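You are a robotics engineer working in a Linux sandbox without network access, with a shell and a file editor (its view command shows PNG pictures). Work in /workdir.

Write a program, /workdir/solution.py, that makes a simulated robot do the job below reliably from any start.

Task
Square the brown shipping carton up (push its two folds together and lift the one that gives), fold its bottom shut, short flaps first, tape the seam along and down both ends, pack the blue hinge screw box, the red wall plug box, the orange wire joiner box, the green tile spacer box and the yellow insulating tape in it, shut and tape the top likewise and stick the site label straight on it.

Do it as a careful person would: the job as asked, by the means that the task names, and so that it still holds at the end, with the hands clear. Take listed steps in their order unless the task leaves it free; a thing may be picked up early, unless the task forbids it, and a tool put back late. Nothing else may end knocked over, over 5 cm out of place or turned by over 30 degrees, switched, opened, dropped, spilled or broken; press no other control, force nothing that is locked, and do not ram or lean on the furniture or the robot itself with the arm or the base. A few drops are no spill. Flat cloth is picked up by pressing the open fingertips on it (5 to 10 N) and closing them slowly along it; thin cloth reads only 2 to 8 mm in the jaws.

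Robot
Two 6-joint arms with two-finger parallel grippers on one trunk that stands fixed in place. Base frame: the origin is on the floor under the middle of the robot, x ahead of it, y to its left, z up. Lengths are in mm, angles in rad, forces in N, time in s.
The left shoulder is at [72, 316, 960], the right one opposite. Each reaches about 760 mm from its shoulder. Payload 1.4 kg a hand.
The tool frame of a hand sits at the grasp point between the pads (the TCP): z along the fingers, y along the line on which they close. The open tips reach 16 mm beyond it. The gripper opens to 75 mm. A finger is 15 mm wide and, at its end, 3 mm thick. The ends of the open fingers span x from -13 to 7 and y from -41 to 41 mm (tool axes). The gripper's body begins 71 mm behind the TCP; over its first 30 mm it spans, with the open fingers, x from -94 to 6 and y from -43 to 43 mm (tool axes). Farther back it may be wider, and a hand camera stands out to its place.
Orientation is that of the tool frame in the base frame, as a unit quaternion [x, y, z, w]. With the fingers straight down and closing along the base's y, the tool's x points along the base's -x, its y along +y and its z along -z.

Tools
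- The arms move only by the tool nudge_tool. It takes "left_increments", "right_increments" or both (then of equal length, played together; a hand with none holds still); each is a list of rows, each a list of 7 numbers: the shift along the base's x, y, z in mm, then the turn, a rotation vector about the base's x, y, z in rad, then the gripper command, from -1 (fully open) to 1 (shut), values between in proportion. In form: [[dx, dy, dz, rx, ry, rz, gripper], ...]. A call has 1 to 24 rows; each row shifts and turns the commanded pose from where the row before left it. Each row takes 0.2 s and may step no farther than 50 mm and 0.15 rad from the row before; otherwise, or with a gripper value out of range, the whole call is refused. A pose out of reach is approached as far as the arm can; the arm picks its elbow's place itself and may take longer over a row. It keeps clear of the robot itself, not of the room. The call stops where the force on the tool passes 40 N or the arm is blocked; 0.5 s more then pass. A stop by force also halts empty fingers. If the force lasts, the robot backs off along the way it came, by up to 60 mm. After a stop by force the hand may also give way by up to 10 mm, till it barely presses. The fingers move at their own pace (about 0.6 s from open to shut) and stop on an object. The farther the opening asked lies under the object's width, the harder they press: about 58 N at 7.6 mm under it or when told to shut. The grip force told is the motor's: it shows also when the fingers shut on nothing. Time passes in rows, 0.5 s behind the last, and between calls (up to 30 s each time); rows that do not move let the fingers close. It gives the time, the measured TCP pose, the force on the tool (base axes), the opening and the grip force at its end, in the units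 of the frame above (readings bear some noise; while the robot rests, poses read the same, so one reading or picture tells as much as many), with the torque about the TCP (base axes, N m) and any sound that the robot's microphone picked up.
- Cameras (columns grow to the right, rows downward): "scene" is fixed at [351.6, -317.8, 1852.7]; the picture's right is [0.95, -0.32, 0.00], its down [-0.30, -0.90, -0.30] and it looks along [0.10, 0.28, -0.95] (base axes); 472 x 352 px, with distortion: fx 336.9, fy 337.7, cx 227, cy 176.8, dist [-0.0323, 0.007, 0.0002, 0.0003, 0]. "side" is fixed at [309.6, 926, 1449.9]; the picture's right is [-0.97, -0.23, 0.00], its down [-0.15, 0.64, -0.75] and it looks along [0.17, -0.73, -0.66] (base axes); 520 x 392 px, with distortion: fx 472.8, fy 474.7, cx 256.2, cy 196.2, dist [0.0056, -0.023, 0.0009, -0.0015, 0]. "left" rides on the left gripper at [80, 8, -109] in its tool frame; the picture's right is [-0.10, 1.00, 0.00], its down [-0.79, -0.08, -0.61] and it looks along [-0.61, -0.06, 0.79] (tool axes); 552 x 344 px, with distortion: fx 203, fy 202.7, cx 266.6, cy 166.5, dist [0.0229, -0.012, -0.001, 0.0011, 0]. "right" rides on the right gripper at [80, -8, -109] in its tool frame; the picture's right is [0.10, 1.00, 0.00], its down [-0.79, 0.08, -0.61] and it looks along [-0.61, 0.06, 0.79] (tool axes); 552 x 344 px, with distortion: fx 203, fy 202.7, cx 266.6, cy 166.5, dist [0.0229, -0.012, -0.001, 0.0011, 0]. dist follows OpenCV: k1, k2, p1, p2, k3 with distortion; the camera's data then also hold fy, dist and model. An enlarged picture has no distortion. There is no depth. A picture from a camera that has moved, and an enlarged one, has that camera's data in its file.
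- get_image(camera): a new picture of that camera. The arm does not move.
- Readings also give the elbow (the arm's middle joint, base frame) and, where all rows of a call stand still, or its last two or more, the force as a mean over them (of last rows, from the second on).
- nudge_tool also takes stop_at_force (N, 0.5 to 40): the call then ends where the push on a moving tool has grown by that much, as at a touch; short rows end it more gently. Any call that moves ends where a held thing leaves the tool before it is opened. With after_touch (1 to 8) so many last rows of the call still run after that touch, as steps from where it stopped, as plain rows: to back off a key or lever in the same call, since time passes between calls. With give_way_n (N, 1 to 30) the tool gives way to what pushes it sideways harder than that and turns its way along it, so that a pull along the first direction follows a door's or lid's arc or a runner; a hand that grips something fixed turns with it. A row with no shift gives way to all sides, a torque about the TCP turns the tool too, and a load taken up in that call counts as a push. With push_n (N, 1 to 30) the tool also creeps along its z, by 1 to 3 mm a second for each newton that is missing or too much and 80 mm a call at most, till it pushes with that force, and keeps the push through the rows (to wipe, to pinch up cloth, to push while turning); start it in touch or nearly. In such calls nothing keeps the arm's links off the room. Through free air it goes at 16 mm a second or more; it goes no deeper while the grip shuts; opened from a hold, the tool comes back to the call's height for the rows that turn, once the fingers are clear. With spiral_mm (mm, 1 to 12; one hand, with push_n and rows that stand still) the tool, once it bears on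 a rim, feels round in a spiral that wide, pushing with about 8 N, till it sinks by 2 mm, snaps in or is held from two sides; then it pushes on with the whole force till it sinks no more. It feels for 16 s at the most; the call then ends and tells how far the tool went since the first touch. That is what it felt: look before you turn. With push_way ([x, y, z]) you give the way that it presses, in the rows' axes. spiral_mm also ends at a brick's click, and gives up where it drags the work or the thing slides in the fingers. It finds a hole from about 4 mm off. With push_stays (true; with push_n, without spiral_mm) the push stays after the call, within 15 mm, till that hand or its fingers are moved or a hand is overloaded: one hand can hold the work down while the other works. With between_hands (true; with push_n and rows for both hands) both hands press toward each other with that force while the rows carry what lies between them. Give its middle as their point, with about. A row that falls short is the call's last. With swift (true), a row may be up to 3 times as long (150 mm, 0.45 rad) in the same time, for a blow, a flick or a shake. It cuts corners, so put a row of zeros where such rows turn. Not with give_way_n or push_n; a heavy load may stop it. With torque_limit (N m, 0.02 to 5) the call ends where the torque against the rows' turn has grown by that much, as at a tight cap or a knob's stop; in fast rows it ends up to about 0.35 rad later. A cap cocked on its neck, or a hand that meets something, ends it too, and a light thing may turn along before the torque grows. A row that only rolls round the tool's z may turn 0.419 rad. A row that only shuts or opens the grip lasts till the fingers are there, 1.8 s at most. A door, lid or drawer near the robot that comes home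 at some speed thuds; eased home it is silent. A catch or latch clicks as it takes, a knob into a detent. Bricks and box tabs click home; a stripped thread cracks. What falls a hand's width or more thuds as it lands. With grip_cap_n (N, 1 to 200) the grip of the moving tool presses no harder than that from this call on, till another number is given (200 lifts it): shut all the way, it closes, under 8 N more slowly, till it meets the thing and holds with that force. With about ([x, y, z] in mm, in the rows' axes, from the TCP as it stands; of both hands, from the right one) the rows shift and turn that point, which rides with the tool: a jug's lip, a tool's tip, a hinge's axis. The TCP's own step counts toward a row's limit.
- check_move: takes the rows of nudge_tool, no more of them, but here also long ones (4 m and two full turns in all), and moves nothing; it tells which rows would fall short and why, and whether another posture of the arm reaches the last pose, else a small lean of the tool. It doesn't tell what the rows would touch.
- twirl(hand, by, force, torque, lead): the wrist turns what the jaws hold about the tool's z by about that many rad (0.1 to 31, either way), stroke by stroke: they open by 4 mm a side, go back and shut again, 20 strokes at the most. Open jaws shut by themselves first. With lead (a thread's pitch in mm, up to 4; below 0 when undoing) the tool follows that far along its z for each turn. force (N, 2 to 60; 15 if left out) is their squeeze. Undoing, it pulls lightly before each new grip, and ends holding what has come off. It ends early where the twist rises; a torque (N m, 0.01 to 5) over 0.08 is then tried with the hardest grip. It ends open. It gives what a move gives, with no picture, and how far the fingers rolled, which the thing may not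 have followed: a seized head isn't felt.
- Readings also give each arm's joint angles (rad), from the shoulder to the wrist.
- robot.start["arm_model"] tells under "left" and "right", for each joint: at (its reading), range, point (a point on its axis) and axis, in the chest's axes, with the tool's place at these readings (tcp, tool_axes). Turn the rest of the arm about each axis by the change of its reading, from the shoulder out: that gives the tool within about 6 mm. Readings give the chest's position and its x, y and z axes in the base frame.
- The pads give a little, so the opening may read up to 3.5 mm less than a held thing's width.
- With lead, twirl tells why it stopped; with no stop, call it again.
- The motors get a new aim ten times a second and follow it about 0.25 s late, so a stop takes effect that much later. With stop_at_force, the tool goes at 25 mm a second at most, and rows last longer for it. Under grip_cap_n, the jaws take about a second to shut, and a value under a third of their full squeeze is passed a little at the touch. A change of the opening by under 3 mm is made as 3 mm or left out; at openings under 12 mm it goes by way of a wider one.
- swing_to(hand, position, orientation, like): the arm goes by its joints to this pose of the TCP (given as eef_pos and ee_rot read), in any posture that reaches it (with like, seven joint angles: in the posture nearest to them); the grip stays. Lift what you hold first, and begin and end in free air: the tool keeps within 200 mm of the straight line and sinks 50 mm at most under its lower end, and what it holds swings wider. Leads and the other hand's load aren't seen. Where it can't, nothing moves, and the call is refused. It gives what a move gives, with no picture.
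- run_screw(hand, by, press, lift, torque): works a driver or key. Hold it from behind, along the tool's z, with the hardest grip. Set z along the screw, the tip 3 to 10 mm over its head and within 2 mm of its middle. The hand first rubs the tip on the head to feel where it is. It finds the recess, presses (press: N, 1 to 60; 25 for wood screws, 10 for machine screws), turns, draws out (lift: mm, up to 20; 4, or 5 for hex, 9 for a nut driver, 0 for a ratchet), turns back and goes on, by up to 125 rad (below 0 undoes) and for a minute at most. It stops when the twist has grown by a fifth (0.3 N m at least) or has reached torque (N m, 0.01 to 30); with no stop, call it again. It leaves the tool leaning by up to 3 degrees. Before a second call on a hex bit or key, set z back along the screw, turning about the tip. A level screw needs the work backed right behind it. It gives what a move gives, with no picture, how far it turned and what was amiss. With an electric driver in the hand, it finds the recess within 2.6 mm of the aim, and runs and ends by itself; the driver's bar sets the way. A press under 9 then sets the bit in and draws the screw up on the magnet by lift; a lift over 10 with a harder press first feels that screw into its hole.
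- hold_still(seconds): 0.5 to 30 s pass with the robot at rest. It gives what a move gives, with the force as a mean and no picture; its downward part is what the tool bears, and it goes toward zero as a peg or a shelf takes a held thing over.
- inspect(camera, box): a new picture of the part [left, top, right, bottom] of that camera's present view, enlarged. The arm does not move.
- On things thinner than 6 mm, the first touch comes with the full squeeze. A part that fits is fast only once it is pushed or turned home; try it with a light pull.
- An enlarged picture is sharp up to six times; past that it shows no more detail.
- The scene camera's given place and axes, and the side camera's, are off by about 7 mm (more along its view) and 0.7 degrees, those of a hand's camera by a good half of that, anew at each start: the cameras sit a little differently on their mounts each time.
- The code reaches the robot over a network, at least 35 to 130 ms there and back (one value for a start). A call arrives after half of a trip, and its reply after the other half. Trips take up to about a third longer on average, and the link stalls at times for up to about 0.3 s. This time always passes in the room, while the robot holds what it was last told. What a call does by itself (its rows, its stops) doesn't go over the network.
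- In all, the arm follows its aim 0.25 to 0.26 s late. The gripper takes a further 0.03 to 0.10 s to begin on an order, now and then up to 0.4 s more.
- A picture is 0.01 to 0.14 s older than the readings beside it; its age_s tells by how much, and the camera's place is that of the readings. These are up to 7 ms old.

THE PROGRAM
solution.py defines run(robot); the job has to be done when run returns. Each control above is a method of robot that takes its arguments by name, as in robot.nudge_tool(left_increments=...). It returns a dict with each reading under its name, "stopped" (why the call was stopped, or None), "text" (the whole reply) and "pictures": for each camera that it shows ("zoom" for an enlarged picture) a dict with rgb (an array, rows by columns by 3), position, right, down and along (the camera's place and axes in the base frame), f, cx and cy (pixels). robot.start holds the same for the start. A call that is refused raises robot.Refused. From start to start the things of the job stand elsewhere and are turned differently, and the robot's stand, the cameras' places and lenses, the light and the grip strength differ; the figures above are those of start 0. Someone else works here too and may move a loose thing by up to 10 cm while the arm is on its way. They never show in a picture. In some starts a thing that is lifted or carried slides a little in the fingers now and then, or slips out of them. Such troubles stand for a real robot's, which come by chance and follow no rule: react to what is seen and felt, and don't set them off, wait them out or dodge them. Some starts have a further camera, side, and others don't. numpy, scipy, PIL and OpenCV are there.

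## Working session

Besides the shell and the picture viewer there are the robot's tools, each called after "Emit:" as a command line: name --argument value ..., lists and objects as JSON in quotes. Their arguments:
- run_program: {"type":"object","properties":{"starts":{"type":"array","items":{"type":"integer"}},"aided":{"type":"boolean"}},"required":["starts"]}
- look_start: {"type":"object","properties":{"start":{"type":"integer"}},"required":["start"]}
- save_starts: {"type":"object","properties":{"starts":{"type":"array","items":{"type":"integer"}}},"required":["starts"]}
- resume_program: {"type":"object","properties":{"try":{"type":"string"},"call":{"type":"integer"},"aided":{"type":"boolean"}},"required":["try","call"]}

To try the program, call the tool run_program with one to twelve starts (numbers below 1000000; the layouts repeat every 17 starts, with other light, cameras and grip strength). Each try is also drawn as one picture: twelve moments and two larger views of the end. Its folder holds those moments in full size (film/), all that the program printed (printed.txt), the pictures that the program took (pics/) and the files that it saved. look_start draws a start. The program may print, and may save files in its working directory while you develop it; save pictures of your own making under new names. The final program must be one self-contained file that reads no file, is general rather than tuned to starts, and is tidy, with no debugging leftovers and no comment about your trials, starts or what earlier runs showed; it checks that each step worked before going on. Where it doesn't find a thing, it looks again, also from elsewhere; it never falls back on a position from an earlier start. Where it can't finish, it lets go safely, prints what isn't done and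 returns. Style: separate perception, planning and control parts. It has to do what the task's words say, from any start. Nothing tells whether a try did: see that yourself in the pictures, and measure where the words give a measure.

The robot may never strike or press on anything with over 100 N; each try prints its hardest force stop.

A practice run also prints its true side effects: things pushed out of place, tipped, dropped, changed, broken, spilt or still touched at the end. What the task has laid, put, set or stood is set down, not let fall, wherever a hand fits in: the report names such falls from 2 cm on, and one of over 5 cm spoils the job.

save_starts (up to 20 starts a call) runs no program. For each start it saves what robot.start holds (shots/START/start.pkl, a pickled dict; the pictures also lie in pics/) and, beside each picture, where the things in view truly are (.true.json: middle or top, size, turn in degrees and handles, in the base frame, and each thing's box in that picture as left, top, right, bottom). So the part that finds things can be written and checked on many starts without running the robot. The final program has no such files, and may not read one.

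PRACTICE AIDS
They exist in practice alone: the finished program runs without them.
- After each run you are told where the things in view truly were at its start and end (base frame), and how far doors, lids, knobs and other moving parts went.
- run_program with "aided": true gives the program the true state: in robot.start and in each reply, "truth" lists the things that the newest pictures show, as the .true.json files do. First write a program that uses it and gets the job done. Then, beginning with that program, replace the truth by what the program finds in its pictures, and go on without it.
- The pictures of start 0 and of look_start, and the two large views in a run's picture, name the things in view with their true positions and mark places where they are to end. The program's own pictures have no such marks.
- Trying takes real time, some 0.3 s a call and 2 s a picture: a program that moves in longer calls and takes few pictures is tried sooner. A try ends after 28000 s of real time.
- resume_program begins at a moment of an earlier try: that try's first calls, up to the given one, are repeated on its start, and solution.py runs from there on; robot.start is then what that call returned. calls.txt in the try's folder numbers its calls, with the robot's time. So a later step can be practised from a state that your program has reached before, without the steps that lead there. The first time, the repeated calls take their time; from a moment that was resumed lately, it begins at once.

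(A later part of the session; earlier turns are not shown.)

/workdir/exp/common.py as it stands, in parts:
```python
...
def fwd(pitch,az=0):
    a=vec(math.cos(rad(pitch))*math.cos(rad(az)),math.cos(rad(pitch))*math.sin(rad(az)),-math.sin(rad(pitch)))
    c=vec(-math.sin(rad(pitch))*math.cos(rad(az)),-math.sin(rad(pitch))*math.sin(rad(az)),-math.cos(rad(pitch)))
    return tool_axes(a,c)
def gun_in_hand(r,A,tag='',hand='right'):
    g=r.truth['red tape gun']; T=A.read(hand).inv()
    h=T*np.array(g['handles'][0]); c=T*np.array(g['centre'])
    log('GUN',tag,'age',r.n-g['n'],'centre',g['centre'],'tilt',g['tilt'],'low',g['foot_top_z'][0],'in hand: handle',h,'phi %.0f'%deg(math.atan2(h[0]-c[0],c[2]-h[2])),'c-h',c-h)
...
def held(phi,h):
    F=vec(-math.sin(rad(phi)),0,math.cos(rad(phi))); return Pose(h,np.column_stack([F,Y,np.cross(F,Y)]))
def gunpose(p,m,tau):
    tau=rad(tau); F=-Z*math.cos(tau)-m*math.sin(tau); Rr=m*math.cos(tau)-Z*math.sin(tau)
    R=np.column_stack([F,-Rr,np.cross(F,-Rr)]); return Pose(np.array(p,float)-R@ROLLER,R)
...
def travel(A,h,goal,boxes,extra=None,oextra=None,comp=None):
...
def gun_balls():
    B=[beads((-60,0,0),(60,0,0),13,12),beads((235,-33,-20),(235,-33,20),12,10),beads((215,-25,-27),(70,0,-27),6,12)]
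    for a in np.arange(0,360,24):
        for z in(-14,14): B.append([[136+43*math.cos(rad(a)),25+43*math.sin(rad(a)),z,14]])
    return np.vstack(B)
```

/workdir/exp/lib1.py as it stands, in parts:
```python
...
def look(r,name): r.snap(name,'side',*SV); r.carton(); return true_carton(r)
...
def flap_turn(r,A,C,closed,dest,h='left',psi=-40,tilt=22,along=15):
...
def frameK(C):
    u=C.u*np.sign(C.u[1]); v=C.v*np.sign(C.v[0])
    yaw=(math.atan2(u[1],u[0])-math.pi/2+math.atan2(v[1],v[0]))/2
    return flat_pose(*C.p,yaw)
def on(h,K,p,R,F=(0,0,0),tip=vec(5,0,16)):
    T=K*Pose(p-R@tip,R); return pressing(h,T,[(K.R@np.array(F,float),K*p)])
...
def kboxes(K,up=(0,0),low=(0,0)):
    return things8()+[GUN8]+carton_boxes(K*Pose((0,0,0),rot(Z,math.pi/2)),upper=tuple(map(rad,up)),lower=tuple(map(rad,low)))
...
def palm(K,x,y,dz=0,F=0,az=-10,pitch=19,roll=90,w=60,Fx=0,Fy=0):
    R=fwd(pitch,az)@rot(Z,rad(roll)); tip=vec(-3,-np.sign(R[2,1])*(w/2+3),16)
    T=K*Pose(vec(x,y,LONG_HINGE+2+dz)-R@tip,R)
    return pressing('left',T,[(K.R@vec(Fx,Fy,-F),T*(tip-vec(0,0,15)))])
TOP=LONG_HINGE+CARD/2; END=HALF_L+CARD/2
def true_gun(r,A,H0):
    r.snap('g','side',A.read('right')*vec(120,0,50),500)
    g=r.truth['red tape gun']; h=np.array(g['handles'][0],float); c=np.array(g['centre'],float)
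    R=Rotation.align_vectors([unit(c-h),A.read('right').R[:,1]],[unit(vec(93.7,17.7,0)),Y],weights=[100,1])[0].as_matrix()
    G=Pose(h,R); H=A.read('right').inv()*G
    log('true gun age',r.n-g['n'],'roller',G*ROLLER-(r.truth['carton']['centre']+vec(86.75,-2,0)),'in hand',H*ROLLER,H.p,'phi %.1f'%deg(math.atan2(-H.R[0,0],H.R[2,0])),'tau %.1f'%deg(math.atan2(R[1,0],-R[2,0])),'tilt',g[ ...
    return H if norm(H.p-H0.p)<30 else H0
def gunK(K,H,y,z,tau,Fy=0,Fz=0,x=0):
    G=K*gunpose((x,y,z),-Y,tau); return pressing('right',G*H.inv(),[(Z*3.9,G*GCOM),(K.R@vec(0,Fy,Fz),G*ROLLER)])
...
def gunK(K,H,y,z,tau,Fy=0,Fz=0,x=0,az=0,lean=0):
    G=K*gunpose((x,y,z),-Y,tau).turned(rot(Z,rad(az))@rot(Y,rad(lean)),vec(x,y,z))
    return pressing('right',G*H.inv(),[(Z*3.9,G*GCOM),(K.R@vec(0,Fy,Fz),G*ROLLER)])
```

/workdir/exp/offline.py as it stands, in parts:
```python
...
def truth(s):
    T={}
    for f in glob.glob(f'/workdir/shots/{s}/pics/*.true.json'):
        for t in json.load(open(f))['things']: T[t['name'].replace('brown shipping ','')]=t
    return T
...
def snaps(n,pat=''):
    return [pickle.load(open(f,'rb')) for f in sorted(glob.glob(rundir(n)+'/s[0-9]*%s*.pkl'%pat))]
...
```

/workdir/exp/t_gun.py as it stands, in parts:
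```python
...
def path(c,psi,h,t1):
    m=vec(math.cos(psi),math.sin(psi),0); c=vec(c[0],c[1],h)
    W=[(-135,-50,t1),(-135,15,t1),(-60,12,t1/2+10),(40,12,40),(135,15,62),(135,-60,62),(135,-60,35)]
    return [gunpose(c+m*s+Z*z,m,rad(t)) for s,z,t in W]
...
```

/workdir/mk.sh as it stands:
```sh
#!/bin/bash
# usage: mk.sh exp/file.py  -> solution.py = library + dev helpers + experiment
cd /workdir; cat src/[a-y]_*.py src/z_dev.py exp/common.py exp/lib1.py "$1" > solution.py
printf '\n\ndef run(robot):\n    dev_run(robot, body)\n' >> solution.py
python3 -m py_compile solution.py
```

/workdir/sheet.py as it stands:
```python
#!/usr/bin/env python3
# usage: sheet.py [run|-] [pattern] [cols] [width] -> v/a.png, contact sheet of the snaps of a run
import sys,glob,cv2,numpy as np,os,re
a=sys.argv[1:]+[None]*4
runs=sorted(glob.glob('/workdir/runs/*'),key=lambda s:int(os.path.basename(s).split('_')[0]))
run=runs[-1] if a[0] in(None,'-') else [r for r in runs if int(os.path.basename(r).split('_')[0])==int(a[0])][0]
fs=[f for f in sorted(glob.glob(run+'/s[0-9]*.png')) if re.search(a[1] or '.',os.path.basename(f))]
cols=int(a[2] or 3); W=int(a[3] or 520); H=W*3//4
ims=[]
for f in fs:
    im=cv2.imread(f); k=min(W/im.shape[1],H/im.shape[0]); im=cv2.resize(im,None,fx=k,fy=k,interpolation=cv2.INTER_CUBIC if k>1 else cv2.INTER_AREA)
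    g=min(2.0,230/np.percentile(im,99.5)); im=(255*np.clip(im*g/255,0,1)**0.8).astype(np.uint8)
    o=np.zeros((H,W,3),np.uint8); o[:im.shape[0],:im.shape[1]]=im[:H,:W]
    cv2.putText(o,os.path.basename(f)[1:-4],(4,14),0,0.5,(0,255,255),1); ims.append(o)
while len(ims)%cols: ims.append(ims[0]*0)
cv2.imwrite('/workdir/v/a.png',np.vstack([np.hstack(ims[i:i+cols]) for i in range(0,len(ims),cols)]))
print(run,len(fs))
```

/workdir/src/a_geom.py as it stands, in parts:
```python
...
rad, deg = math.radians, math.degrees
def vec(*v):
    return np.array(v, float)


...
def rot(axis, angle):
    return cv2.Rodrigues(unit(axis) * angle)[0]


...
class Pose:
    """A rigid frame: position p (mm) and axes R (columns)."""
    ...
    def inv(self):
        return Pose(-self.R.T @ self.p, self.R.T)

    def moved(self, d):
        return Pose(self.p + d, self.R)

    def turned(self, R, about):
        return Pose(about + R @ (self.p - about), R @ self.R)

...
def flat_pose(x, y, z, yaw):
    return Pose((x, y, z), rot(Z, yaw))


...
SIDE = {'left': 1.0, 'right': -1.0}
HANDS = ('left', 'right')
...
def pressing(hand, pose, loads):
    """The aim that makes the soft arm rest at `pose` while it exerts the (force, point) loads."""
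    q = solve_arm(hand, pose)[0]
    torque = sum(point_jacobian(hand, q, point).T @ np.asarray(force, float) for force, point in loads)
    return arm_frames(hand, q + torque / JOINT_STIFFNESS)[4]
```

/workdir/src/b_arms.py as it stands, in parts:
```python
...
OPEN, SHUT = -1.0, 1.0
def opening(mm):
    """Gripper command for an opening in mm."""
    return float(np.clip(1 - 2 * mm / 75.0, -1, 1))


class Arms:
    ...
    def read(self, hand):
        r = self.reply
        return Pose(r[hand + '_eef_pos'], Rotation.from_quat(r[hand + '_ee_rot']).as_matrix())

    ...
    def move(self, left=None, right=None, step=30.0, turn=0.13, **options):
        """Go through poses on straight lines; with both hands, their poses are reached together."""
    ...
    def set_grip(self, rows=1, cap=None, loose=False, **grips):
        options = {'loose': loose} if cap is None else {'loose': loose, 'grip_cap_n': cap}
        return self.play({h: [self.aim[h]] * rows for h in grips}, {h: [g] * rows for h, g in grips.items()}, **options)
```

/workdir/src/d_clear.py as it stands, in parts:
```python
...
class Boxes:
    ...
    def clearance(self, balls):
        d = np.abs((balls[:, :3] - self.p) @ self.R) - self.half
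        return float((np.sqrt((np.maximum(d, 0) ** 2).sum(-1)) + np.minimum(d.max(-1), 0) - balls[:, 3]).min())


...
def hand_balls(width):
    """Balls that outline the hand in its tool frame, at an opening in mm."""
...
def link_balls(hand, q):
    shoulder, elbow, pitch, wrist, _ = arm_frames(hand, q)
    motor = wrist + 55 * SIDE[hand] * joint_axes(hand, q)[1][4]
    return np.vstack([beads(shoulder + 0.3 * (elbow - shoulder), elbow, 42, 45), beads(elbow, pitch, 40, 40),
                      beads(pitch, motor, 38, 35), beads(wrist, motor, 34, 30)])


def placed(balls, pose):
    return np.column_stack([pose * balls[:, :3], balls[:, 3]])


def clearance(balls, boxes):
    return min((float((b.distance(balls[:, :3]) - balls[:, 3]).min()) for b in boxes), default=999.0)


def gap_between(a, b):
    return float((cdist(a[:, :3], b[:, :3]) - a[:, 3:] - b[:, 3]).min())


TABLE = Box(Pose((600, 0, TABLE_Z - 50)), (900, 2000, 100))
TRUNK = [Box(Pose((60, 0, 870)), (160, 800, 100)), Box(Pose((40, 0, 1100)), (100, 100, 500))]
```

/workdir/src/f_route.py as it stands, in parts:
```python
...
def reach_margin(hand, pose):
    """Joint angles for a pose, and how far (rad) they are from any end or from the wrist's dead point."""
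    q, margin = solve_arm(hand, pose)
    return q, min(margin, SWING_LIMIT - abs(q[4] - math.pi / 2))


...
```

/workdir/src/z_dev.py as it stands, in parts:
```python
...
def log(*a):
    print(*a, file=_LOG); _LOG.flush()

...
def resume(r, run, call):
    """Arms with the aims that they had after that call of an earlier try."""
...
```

View /workdir/v/a.png

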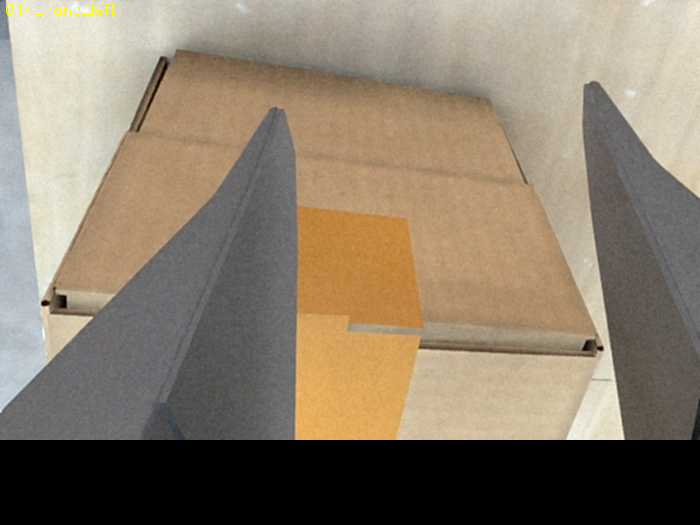

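```bash
cd /workdir
cat > /tmp/r.py <<'E'
import sys; sys.path.insert(0,'/workdir')
exec(open('/workdir/exp/offline.py').read())
exec(open('/workdir/exp/common.py').read()); exec(open('/workdir/exp/lib1.py').read())
import itertools
def balls(h,T,w,extra=None):
    q,m=reach_margin(h,T); B=[placed(hand_balls(w),T),link_balls(h,q)]
    if extra is not None: B.append(placed(extra,T))
    return np.vstack(B),m
def HH(phi,s):
    H=held(phi,(0,0,0)); return Pose(vec(0,-5,10)+H.R[:,0]*s,H.R)
for Kz in (876,793):
 for Kx,Ky,Kyaw in ((437,-24,0),(470,-24,0),(437,-24,10),(470,-24,10),(450,10,10),(450,10,0),(500,-24,10),(420,10,15)):
  K=flat_pose(Kx,Ky,Kz,rad(Kyaw))
  LB=[]
  for y,a in ((-60,-15),(-75,-5),(-75,-15)):
    B,m=balls('left',palm(K,-42,y,az=a,w=0),0); c=clearance(B,TRUNK+[TABLE])
    if m>0.12 and c>10: LB.append((B,y,a))
  out=[]
  for phi in (-65,-72,-80):
    H=HH(phi,24); gb=placed(gun_balls(),H); res=[]
    for lean in (-16,-12,-8,-4,0,4):
        ms=[reach_margin('right',gunK(K,H,y,z,tau,Fy=F,az=az,lean=lean))[1] for y,z,tau,F,az in((END+30,TOP-46,8,0,4),(END+12,TOP-46,3,-6.5,2),(END+12,TOP-10,5,-6.5,2),(END+12,TOP-46,3,0,2))]
        G=K*gunpose((0,END+12,TOP-50),-Y,3).turned(rot(Y,rad(lean)),vec(0,END+12,TOP-50))
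        B,_=balls('right',G*H.inv(),22,gb)
        g=max([(gap_between(B,b),y,a) for b,y,a in LB] or [(-99,0,0)])
        res.append((min(min(ms)/0.25,g[0]/50),lean,round(float(min(ms)),2),round(g[0]),g[1],g[2]))
    out.append((phi,)+max(res)[1:])
  print(Kz,Kx,Ky,Kyaw,out)
E
python3 /tmp/r.py
```

```text
876 437 -24 0 [(-65, -8, 0.24, 54, -75, -5), (-72, -4, 0.26, 67, -60, -15), (-80, 0, 0.27, 61, -60, -15)]
876 470 -24 0 [(-65, -12, 0.23, 49, -75, -15), (-72, -8, 0.25, 51, -60, -15), (-80, 0, 0.33, 59, -60, -15)]
876 437 -24 10 [(-65, -4, 0.44, 34, -75, -5), (-72, 0, 0.47, 55, -75, -5), (-80, 4, 0.48, 67, -60, -15)]
876 470 -24 10 [(-65, -4, 0.3, 47, -75, -5), (-72, 0, 0.35, 66, -75, -5), (-80, 4, 0.45, 67, -60, -15)]
876 450 10 10 [(-65, -8, 0.39, 39, -75, -5), (-72, -4, 0.4, 49, -75, -15), (-80, 0, 0.42, 44, -60, -15)]
876 450 10 0 [(-65, -12, 0.13, 38, -75, -15), (-72, -8, 0.19, 41, -60, -15), (-80, -4, 0.21, 35, -60, -15)]
876 500 -24 10 [(-65, -8, 0.51, 44, -75, -5), (-72, -4, 0.52, 64, -75, -5), (-80, 0, 0.54, 59, -60, -15)]
876 420 10 15 [(-65, -4, 0.4, 18, -75, -5), (-72, 0, 0.45, 39, -75, -5), (-80, 4, 0.5, 52, -60, -15)]
793 437 -24 0 [(-65, 0, 0.42, 62, -60, -15), (-72, 4, 0.41, 63, -60, -15), (-80, 4, 0.34, 45, -60, -15)]
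793 470 -24 0 [(-65, -4, 0.38, 51, -60, -15), (-72, 4, 0.29, 66, -60, -15), (-80, 4, 0.39, 51, -60, -15)]
793 437 -24 10 [(-65, 4, 0.55, 71, -75, -5), (-72, 4, 0.54, 59, -75, -5), (-80, 4, 0.48, 33, -75, -5)]
793 470 -24 10 [(-65, 4, 0.39, 78, -75, -5), (-72, 4, 0.59, 67, -75, -5), (-80, 4, 0.54, 42, -75, -5)]
793 450 10 10 [(-65, 0, 0.49, 45, -75, -5), (-72, 4, 0.51, 45, -60, -15), (-80, 4, 0.47, 24, -60, -15)]
793 450 10 0 [(-65, -4, 0.28, 32, -60, -15), (-72, 0, 0.33, 36, -60, -15), (-80, 4, 0.33, 37, -60, -15)]
793 500 -24 10 [(-65, 0, 0.56, 75, -75, -5), (-72, 4, 0.56, 73, -75, -5), (-80, 4, 0.59, 52, -75, -5)]
793 420 10 15 [(-65, 4, 0.5, 54, -75, -5), (-72, 4, 0.55, 35, -75, -5), (-80, 4, 0.5, 7, -75, -15)]
```

```bash
cd /workdir; cat >> exp/lib1.py <<'E'
def put_gun(r,A,H,G0,s,boxes):
    phi=deg(math.atan2(-H.R[0,0],H.R[2,0])); pv=H*vec(-s,0,0); toe=G0*vec(245,0,-29); az=deg(G0.yaw); log('pivot in hand',pv)
    def at(th,p,dz=0,W=1.8):
        G=G0.turned(rot(G0.R[:,1],rad(th)),toe); R=fwd(p,az); c=G*vec(-s,0,0)+Z*dz
        return pressing('right',Pose(c-R@pv,R),[(Z*W,c)])
    th0=68; p0=th0+phi
    travel(A,'right',at(th0,p0,60,3.9),boxes,extra=placed(gun_balls(),H)); true_gun(r,A,H)
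    A.go('right',at(th0,p0,0),step=10); true_gun(r,A,H)
    A.set_grip(right=SHUT,cap=9,rows=3)
    for ths in ((60,52,44),(36,28,20),(12,5,0)):
        A.go('right',[at(t,90+(p0-90)*t/th0,W=1.8 if t else 0) for t in ths],step=14,turn=0.09); true_gun(r,A,H); gun_in_hand(r,A)
    A.set_grip(right=opening(42),cap=200,rows=3); A.go('right',A.aim['right'].moved(Z*90)); true_gun(r,A,H); log(r.truth['red tape gun'])
def pinch(h,K,p,F=0,gap=0,lean=24,pitch=3,Fz=0):
    s=SIDE[h]; R=fwd(pitch,-s*(90-lean))@rot(Z,rad(-s*90))
    return on(h,K,vec(p[0],s*(END+gap),p[1]),R,(0,-s*F,Fz),vec(-3,0,16))
def swing_over(r,A,K,dest,p=(-58,-11),F=5):
    boxes=kboxes(K,(90,90)); A.set_grip(left=SHUT,right=SHUT)
    for h in HANDS: travel(A,h,pinch(h,K,p,gap=30),boxes)
    A.move(**{h:pinch(h,K,p,gap=3) for h in HANDS},step=12); A.move(**{h:pinch(h,K,p,F) for h in HANDS},step=10); look(r,'pinch')
    a=K*vec(p[0],0,p[1]); b=vec(dest[0]+p[1],dest[1],740+88.5-p[0]); top=740+math.hypot(88.5-p[0],137+p[1])+12
    def go(c,yaw,tag,Fz=0.6):
        A.move(**{h:pinch(h,flat_pose(*c,yaw),(0,0),F,Fz=Fz) for h in HANDS},step=10); look(r,tag)
    go(vec(a[0]+10,a[1],(a[2]+top)/2),K.yaw,'half'); go(vec(a[0]+40,a[1],top),K.yaw,'top'); go(vec(b[0]-25,b[1],top),0,'over'); go(b,0,'down',-0.5)
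    A.move(**{h:pinch(h,flat_pose(*b,0),(0,0),gap=35) for h in HANDS},step=12)
    return look(r,'free')
E
cat > exp/h5.py <<'E'
def body(r):
    A=resume(r,51,264)
    K=frameK(look(r,'a')); H=true_gun(r,A,held(-72,(36.3,-2.4,22.1)))
    put_gun(r,A,H,flat_pose(403,-405,769,rad(2)),38,kboxes(K,(90,90))[:6]+kboxes(K,(90,90))[6:7]+kboxes(K,(90,90))[8:])
    C=swing_over(r,A,K,(490,-25))
    A.move(left=A.aim['left'].moved(vec(0,20,100)),right=A.aim['right'].moved(vec(0,-20,100)))
    C=flap_turn(r,A,C,True,(440,-25))
E
./mk.sh exp/h5.py; ./dry.py 51 264 -v; python3 -c "
exec(open('exp/offline.py').read()); print(truth(8).get('red tape gun'))
for p,l,t in snaps(44): 
    if 'red tape gun' in t: print(t['red tape gun']); break"
```

```text
#267 r 0.83 arms gap 418 trunk 64
#269 r 0.64 arms gap 424 trunk 64
#271 r 0.64 arms gap 424 trunk 64
#272 r 0.74 arms gap 433 trunk 64
#274 r 0.79 arms gap 435 trunk 64
#276 r 0.91 arms gap 420 trunk 57
#278 r 0.91 arms gap 420 trunk 57
#279 r 0.62 arms gap 425 trunk 64
#281 l 0.10 r 0.62 arms gap 425 trunk 64
Blocked: out of reach left [375.  142.4 866.2] -0.12
dry done at 281 t 387
Traceback (most recent call last):
  File "solution.py", line 559, in dev_run
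    body(spy)
    ~~~~^^^^^
  File "solution.py", line 911, in body
    C=swing_over(r,A,K,(490,-25))
  File "solution.py", line 899, in swing_over
    for h in HANDS: travel(A,h,pinch(h,K,p,gap=30),boxes)
                    ~~~~~~^^^^^^^^^^^^^^^^^^^^^^^^^^^^^^^
  File "solution.py", line 627, in travel
    if m<0: raise Blocked('out of reach %s %s %.2f'%(h,goal.p,m))
            ^^^^^^^^^^^^^^^^^^^^^^^^^^^^^^^^^^^^^^^^^^^^^^^^^^^^^
Blocked: out of reach left [375.  142.4 866.2] -0.12


None
{'name': 'red tape gun', 'centre': [526.0, -386.0, 908.0], 'size': [307.0, 125.0, 58.0], 'yaw': 0.0, 'tilt': 82, 'foot_top_z': [752.0, 1064.0], 'handles': [[513.0, -404.0, 1000.0]], 'n': 195}
```

```bash
cd /workdir; cat > /tmp/r.py <<'E'
import sys; sys.path.insert(0,'/workdir')
exec(open('/workdir/exp/offline.py').read())
exec(open('/workdir/exp/common.py').read()); exec(open('/workdir/exp/lib1.py').read())
import itertools
for h in HANDS:
  s=SIDE[h]; res=[]
  for lean,pitch,roll in itertools.product((5,10,15,20,25,30,40),(0,4,8),(-90,-60,60,90,0,180)):
    R=fwd(pitch,-s*(90-lean))@rot(Z,rad(s*roll)); ms=[];cs=[]
    for x,z,gap in ((372,865,30),(372,865,0),(410,865,0),(420,945,0),(480,886,0),(480,886,35)):
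      for Ky in (-40,10):
        T=Pose(vec(x,Ky+s*(END+gap),z)-R@vec(-3,0,16),R); q,m=reach_margin(h,T); ms.append(m)
        B=np.vstack([placed(hand_balls(0),T),link_balls(h,q)]); cs.append(((B[:,2]-B[:,3]).min(),clearance(B,TRUNK)))
    res.append((round(float(min(ms)),2),lean,pitch,roll,np.min(cs,0).round().tolist()))
  for x in sorted(res)[::-1][:12]: print(h,x)
E
python3 /tmp/r.py
```

```text
left (0.17, 20, 8, 0, [774.0, 66.0])
left (0.14, 20, 8, -60, [813.0, 60.0])
left (0.13, 20, 8, -90, [834.0, 56.0])
left (0.1, 25, 8, -60, [813.0, 61.0])
left (0.09, 25, 8, 0, [774.0, 52.0])
left (0.09, 15, 8, 0, [774.0, 65.0])
left (0.08, 15, 8, -60, [813.0, 59.0])
left (0.07, 15, 8, -90, [834.0, 55.0])
left (0.04, 15, 8, 60, [813.0, 43.0])
left (0.04, 10, 8, 0, [774.0, 64.0])
left (0.04, 10, 8, -60, [813.0, 56.0])
left (0.04, 10, 8, -90, [834.0, 52.0])
right (0.13, 25, 8, 0, [774.0, 52.0])
right (0.13, 25, 8, -60, [813.0, 61.0])
right (0.1, 25, 8, -90, [834.0, 57.0])
right (0.08, 20, 8, 0, [774.0, 66.0])
right (0.07, 20, 8, -60, [813.0, 60.0])
right (0.06, 20, 8, -90, [834.0, 57.0])
right (0.05, 30, 8, -60, [813.0, 62.0])
right (0.04, 15, 8, 0, [774.0, 66.0])
right (0.04, 15, 8, -60, [813.0, 58.0])
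right (0.04, 15, 8, -90, [834.0, 55.0])
right (0.04, 10, 8, -60, [813.0, 50.0])
right (0.04, 10, 8, -90, [829.0, 45.0])
```

```bash
cd /workdir; sed -i 's/gap=0,lean=24,pitch=3,Fz=0/gap=0,lean=22,pitch=8,Fz=0/' exp/lib1.py; ./mk.sh exp/h5.py; ./dry.py 51 264 -v | tail -22
```

```text
#292 l 0.31 r 0.16 arms gap 231 trunk 66
#294 l 0.31 r 0.16 arms gap 229 trunk 54
#296 l 0.25 r 0.14 arms gap 321 trunk 53
#298 l 0.20 r 0.12 arms gap 360 trunk 63
#299 l 0.20 arms gap 361 trunk 63
Blocked: out of reach left [301.9  -9.5 769.3] -1.32
dry done at 299 t 409
Traceback (most recent call last):
  File "solution.py", line 559, in dev_run
    body(spy)
    ~~~~^^^^^
  File "solution.py", line 913, in body
    C=flap_turn(r,A,C,True,(440,-25))
  File "solution.py", line 712, in flap_turn
    travel(A,h,G0.moved(-X*50+Z*10),boxes); A.go(h,G0,step=15); look(r,'pre')
    ~~~~~~^^^^^^^^^^^^^^^^^^^^^^^^^^^^^^^^
  File "solution.py", line 627, in travel
    if m<0: raise Blocked('out of reach %s %s %.2f'%(h,goal.p,m))
            ^^^^^^^^^^^^^^^^^^^^^^^^^^^^^^^^^^^^^^^^^^^^^^^^^^^^^
Blocked: out of reach left [301.9  -9.5 769.3] -1.32
```

```bash
cd /workdir; sed -i 's/^    C=flap_turn/    if abs(C.R[0,2])>0.9: C=flap_turn/' exp/h5.py; ./mk.sh exp/h5.py
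```

```text
(no output)
```

Emit:
resume_program --try "051_start8" --call 264 --aided true

```text
start 8: the program ran to its end; ended at 446 s after 59 calls; force stops 0; side effects: none; picture: runs/052_start8/film.png
truly, at the start (base frame, mm): brown shipping carton middle [470.0, 0.0, 742.0], turned -90.0 degrees; blue hinge screw box middle [334.0, 324.0, 759.0], turned 128.0 degrees; brown shipping carton inside top [425.0, 0.0, 828.0], turned -90.0 degrees; red wall plug box middle [338.0, 191.0, 760.0], turned 36.0 degrees; orange wire joiner box middle [647.0, 234.0, 758.0], turned 154.0 degrees; green tile spacer box middle [455.0, 246.0, 757.0], turned -9.0 degrees; yellow insulating tape middle [480.0, 332.0, 749.0], turned 23.0 degrees; site label middle [390.0, -515.0, 815.0], turned -90.0 degrees; brown shipping carton back bottom flap middle [376.0, -170.0, 752.0], turned to 0.0 degrees (shut 90.0, open 0.0); brown shipping carton front bottom flap middle [376.0, 0.0, 742.0], turned to 0.0 degrees (shut 90.0, open 0.0); brown shipping carton back wall middle [470.0, -170.0, 752.0], turned to 178.0 degrees (shut 90.0, open 0.0); brown shipping carton left bottom flap middle [380.0, 35.0, 749.0], turned to 0.0 degrees (shut 90.0, open 0.0); brown shipping carton left wall middle [470.0, 35.0, 749.0], turned to 2.0 degrees (shut 90.0, open 0.0); brown shipping carton back top flap middle [564.0, -170.0, 752.0], turned to 0.0 degrees (shut 90.0, open 0.0); brown shipping carton right top flap middle [560.0, -205.0, 745.0], turned to -0.0 degrees (shut 90.0, open 0.0); brown shipping carton left top flap middle [560.0, 35.0, 749.0], turned to 0.0 degrees (shut 90.0, open 0.0)
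truly, at the end (base frame, mm): brown shipping carton middle [525.0, -14.0, 792.0], turned -84.0 degrees; blue hinge screw box middle [334.0, 324.0, 759.0], turned 128.0 degrees; brown shipping carton inside top [439.0, -24.0, 748.0], turned -84.0 degrees; red wall plug box middle [337.0, 193.0, 760.0], turned 35.0 degrees; orange wire joiner box middle [647.0, 234.0, 758.0], turned 154.0 degrees; green tile spacer box middle [455.0, 246.0, 757.0], turned -9.0 degrees; yellow insulating tape middle [480.0, 332.0, 749.0], turned 23.0 degrees; site label middle [390.0, -515.0, 815.0], turned -90.0 degrees; brown shipping carton front top flap middle [526.0, -14.0, 886.0], turned to -1.4 degrees (shut 90.0, open 0.0); brown shipping carton right top flap middle [453.0, -148.0, 882.0], turned to 0.0 degrees (shut 90.0, open 0.0); brown shipping carton left top flap middle [425.0, 95.0, 882.0], turned to -1.0 degrees (shut 90.0, open 0.0); brown shipping carton back top flap middle [354.0, -40.0, 886.0], turned to 1.1 degrees (shut 90.0, open 0.0); brown shipping carton right wall middle [453.0, -148.0, 792.0], turned to 87.7 degrees (shut 90.0, open 0.0); brown shipping carton left wall middle [425.0, 94.0, 792.0], turned to 87.7 degrees (shut 90.0, open 0.0); brown shipping carton front bottom flap middle [482.0, -19.0, 742.0], turned to 90.2 degrees (shut 90.0, open 0.0); brown shipping carton back wall middle [353.0, -40.0, 792.0], turned to 92.3 degrees (shut 90.0, open 0.0)
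truly, parts that move: brown shipping carton back bottom flap turns from 90 (shut) to 0 (open) degrees: 0 at the start, 0 to 90.2 on the way, 90.2 at the end; brown shipping carton front bottom flap turns from 90 (shut) to 0 (open) degrees: 0 at the start, 0 to 90.2 on the way, 90.2 at the end; brown shipping carton back wall turns from 90 (shut) to 0 (open) degrees: 178 at the start, 92.2 to 178 on the way, 92.3 at the end; brown shipping carton left bottom flap turns from 90 (shut) to 0 (open) degrees: 0 at the start, 0 to 90 on the way, 89.9 at the end; brown shipping carton left wall turns from 90 (shut) to 0 (open) degrees: 2 at the start, 2 to 87.7 on the way, 87.7 at the end; brown shipping carton back top flap turns from 90 (shut) to 0 (open) degrees: 0 at the start, 0 to 1.1 on the way, 1.1 at the end; brown shipping carton right top flap turns from 90 (shut) to 0 (open) degrees: -0 at the start, -0 to -0 on the way, 0 at the end; brown shipping carton left top flap turns from 90 (shut) to 0 (open) degrees: 0 at the start, -1 to 0 on the way, -1 at the end
```

```bash
cd /workdir; ./lg | grep -v CARTON | cut -c1-200; ./sheet.py - '' 6 320
```

```text
TRUE carton shear -2 [440.5 -25.5 876.1] x [0.6 100. 0.1] z [-0.4 0.1 -100. ] n 8 res 2.1
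true gun age 0 roller [8.7 -181.9 118.6] in hand [247.1 -50.1 116.8] [32.4 -6.7 25.7] phi -67.0 tau 27.5 tilt 88 yaw 83.0
pivot in hand [-2.6 -5. 10.8]
 travel right clear 75 -> 60 margin 0.80
 #268 t375 nudge L [444.4 189.5 981.9] F[-0.7 0.5 -1. ] w60.0 R [554. -394.4 1064.6] F[0.6 -1.1 -2.3] w21.8
true gun age 0 roller [218. -407. -68.7] in hand [251.9 -41.1 116. ] [36.4 -1.3 24.8] phi -67.0 tau -1.0 tilt 70 yaw -4.0
 #270 t377 nudge L [444.5 189.6 982. ] F[0.1 -0.1 0. ] w60.0 R [555.5 -395.2 1009.7] F[0.6 -0.2 -0.4] w21.8
true gun age 0 roller [224.7 -410.7 -119.4] in hand [250.2 -42.1 115.9] [35. -1.3 24.5] phi -67.0 tau -1.8 tilt 69 yaw -5.0
 #272 t379 nudge L [444.5 189.6 982. ] F[-0.9 0.4 -0.7] w60.0 R [555.5 -395.2 1010. ] F[0.1 0.1 -1.2] w22.0
 #273 t382 nudge L [444.5 189.6 982. ] F[-1.5 1.1 -0.5] w60.0 R [469.6 -404.5 993.5] F[-1.5 1.2 2.4] w22.6
true gun age 0 roller [167.1 -435.7 -117. ] in hand [157.3 -46.6 224.4] [17.6 1.4 38.7] phi -36.9 tau -6.6 tilt 62 yaw -11.0
GUN age 0 centre [541.0, -396.0, 876.0] tilt 62 low 721.0 in hand: handle [17.6 1.4 38.7] phi -37 c-h [57.3 11.7 76.2]
 #275 t384 nudge L [444.6 189.6 982. ] F[-0.4 1.1 -0.5] w60.0 R [391.3 -412.3 879.5] F[-1.5 -0.4 -1.8] w22.9
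true gun age 0 roller [197.3 -428.1 -109.8] in hand [-161.9 -37.6 218.6] [-23.2 1.7 30.1] phi 36.3 tau -5.2 tilt 26 yaw -2.0
GUN age 0 centre [511.0, -397.0, 823.0] tilt 26 low 725.0 in hand: handle [-23.2 1.7 30.1] phi 36 c-h [-55.8 15.2 75.9]
 #277 t387 nudge L [444.6 189.6 982.1] F[-0.7 0.9 -0.7] w60.0 R [362.9 -407.2 780.4] F[-2. -0.6 -0.8] w23.6
true gun age 0 roller [190.6 -417.8 -108.9] in hand [-267.7 -38.4 18.1] [-34. 0.9 5.8] phi 87.0 tau -23.2 tilt 2 yaw -1.0
GUN age 0 centre [490.0, -390.0, 771.0] tilt 2 low 736.0 in hand: handle [-34. 0.9 5.8] phi 87 c-h [-93.1 15. 4.9]
 #279 t388 nudge L [444.6 189.5 982.1] F[-0.8 0.4 -0.5] w60.0 R [361.3 -402.5 779.8] F[-0.2 -0.1 -0.4] w41.5
 #280 t390 nudge L [444.6 189.5 982.1] F[-0.6 0.8 0.4] w60.0 R [361.3 -401.4 866.2] F[2. 0.1 -0.4] w41.5
true gun age 0 roller [190.2 -417.5 -106.6] in hand [-270. -48.1 92.7] [-37.2 -2. 96.6] phi 91.0 tau -92.2 tilt 0 yaw -1.0
{'name': 'red tape gun', 'centre': [491.0, -388.0, 769.0], 'size': [307.0, 125.0, 58.0], 'yaw': -1.0, 'tilt': 0, 'foot_top_z': [740.0, 798.0], 'handles': [[397.0, -403.0, 769.0]], 'n': 281}
 #282 t393 nudge L [444. 189.3 980.4] F[0.1 0. -0.1] w0.0 R [362.2 -400.6 868.3] F[0.4 -0.2 -0.4] w0.0
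 travel left clear 64 -> 28 margin 0.26
 #283 t400 nudge L [378.4 141.6 872.4] F[0.7 0.2 0.9] w0.0 R [362.2 -400.5 868.4] F[-0.4 -0.4 -0.4] w0.0
 travel right clear 55 -> 28 margin 0.13
 #284 t405 nudge L [377.9 141.6 872.2] F[0.6 -0.3 0.7] w0.0 R [372.2 -193.7 866. ] F[0.4 -0.7 0.8] w0.0
 #285 t406 nudge L [376.7 115.8 874.1] F[0.4 0.6 1.3] w0.0 R [372.7 -167.2 868.5] F[-0.9 -1.1 0. ] w0.0
 #286 t408 nudge L [375.7 113.9 873.7] F[0.2 6. 0.4] w0.0 R [370.2 -164. 868. ] F[-0.9 -6.4 1.6] w0.0
TRUE carton shear -2 [440.7 -25. 876.3] x [0. 100. 0.] z [0. 0. -100.] n 9 res 2.0
 #288 t409 nudge L [383.9 113.2 911.6] F[0.4 5.1 -1.2] w0.0 R [381.6 -163.9 905.7] F[0.9 -5.9 -3.2] w0.0
TRUE carton shear -2 [450. -23.6 895.4] x [-2.5 100. 0.3] z [-26.5 -0.3 -96.4] n 9 res 2.0
 #290 t411 nudge L [414.3 112.2 951. ] F[-0.4 3.9 -0.6] w0.0 R [412.2 -165. 944.5] F[-1.6 -4.7 -0.9] w0.0
TRUE carton shear -2 [418.6 -22.8 878.7] x [-5.5 99.7 5.1] z [-99.8 -5.6 3.2] n 9 res 2.2
 #292 t413 nudge L [444.9 112.1 955.7] F[1.9 5.5 -0.9] w0.0 R [443.4 -164.1 948. ] F[-2.7 -5.3 -0.7] w0.0
TRUE carton shear -2 [451.1 -22.2 883.1] x [-5.6 99.7 5.5] z [-99.8 -5.7 1.3] n 9 res 2.0
 #294 t415 nudge L [467.5 112.4 893.7] F[-0.5 6.2 1.3] w0.0 R [469.2 -163.6 898.9] F[-0.9 -5.1 2.8] w0.0
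TRUE carton shear -2 [476.4 -25.6 828.4] x [-6.6 99.8 -0.6] z [-99.8 -6.6 -0. ] n 9 res 2.1
 #296 t417 nudge L [469.5 145. 892.3] F[-2.2 -2. 1.2] w0.0 R [467. -195.6 889.1] F[-1.8 1.1 0.4] w0.0
TRUE carton shear -2 [475.8 -25.7 828.3] x [-6.7 99.8 -0.8] z [-99.8 -6.7 0. ] n 9 res 2.0
 #298 t419 nudge L [469.3 166.2 992.8] F[0. -0.8 -0.2] w0.0 R [468.9 -216.7 985.4] F[1.6 -1.1 -0.8] w0.0
 #299 t420 nudge L [469. 166.2 993.4] F[0.1 -0.6 -0.9] w49.9 R [468.9 -216.7 985.2] F[0.8 -0.2 -0.2] w0.0
 travel left clear 71 -> 30 margin 0.16
 #300 t425 nudge L [302.4 -19.3 938.5] F[0.2 -0.3 -1.3] w49.9 R [469. -216.8 985.4] F[0.1 -0.3 -1. ] w0.0
 #301 t427 nudge L [350.6 -18. 925.7] F[-2.4 1. 0.7] w49.9 R [469. -216.8 985.4] F[0.4 -0.1 -0.1] w0.0
TRUE carton shear -2 [484.8 -29.6 828.2] x [-2.2 100. -1.1] z [-100. -2.2 0.1] n 9 res 2.3
 #303 t431 nudge L [357.6 -18. 949.4] F[0.2 0.2 -2.2] w3.6 R [469. -216.9 985.6] F[0. 0.3 -0.6] w0.0
TRUE carton shear -2 [483.5 -28.1 833.1] x [-1.8 100. -1.1] z [-99.4 -1.7 10.4] n 9 res 2.9
th 0 margin 0.21 want [475.8 -25.7 843.5]
 #305 t432 nudge L [357.3 -18. 963.2] F[-0.1 0. 0.9] w3.2 R [469. -216.9 985.6] F[0.4 0.7 0.2] w0.0
TRUE carton shear -2 [473.9 -29.3 837.4] x [-1.2 100. -2. ] z [-98.2 -0.8 18.8] n 9 res 2.4
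th 15 margin 0.08 want [456.1 -24. 854.2]
 #307 t434 nudge L [370.6 -13.5 997.9] F[0.1 -0.5 -1.9] w3.1 R [469. -216.9 985.7] F[0.7 0.1 -1.1] w0.0
TRUE carton shear -2 [446.2 -30.9 845.4] x [-0.1 99.9 -4. ] z [-88.6 1.7 46.4] n 9 res 2.9
th 30 margin 0.00 want [438.4 -23.2 858.1]
 #309 t435 nudge L [390.7 -9.1 1017.1] F[-3.4 1.7 -2.7] w3.1 R [469. -216.9 985.7] F[1. -0.1 -0.5] w0.0
TRUE carton shear -2 [416. -28.4 849.3] x [-0.1 99.9 -4.3] z [-69.3 3. 72. ] n 10 res 2.5
th 45 margin -0.02 want [420.9 -23.3 855. ]
 #311 t437 nudge L [404.3 -4.9 1019.8] F[-1.6 0.6 -1.5] w3.1 R [469. -216.9 985.8] F[0.2 -1. -0.3] w0.0 left hand out of reach, approached as far as the arm can: row 3 (row 3: joint 6 at its end (1 is
TRUE carton shear -2 [408.6 -24. 849.4] x [0.5 99.9 -4.4] z [-59.9 3.8 79.9] n 10 res 3.0
th 60 margin -0.02 want [401.7 -24.3 845.1]
 #313 t438 nudge L [416.9 -4.5 1017.4] F[-1.3 0.9 -1.3] w3.1 R [469.1 -217. 985.8] F[0.3 0.6 0. ] w0.0 left hand out of reach, approached as far as the arm can: row 2 (row 2: joint 6 at its end (1 is 
TRUE carton shear -2 [402.3 -24. 847.5] x [1.8 99.9 -4.8] z [-51. 5.1 85.8] n 10 res 2.8
th 68 margin 0.00 want [413.7 -24.4 822.3]
 #315 t440 nudge L [470.5 -8.9 980.4] F[-4.9 0.5 -2.4] w3.1 R [469.1 -217. 985.8] F[0. -0.2 0. ] w0.0
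TRUE carton shear -2 [411.9 -30. 821. ] x [0.4 99.8 -5.9] z [-25.4 5.8 96.5] n 10 res 3.0
th 78 margin 0.03 want [427.1 -24.5 810.2]
 #317 t441 nudge L [498.7 -11.4 961.6] F[-4.3 1.4 -0.4] w3.1 R [469.1 -217. 985.9] F[1.1 0.3 -0.6] w0.0
TRUE carton shear -2 [424.8 -34.4 810.7] x [-2.5 99.7 -7.1] z [-13.3 6.7 98.9] n 10 res 2.6
th 90 margin 0.05 want [440. -24.6 793. ]
 #319 t443 nudge L [529.2 -9.9 941.9] F[2.9 1.2 7.1] w3.3 R [469.1 -217. 985.9] F[-0.4 -0.2 -0.2] w0.0
TRUE carton shear -2 [440.2 -36. 801.5] x [-5.5 99.6 -7.7] z [-0.8 7.7 99.7] n 10 res 2.3
 #321 t445 nudge L [528.8 -10.4 943. ] F[-1.4 0.1 -0.2] w30.2 R [469.2 -217.1 986. ] F[0.4 -0.1 -0.5] w0.0
 #322 t446 nudge L [518.6 -3.2 971.2] F[4. -2. 0.5] w30.2 R [469.2 -217.1 986. ] F[0.2 0.2 -0.3] w0.0
TRUE carton shear -2 [439.2 -26.7 792.1] x [-12.7 99.2 0.3] z [-0.3 -0.3 100. ] n 10 res 2.3
/workdir/runs/052_start8 25
```

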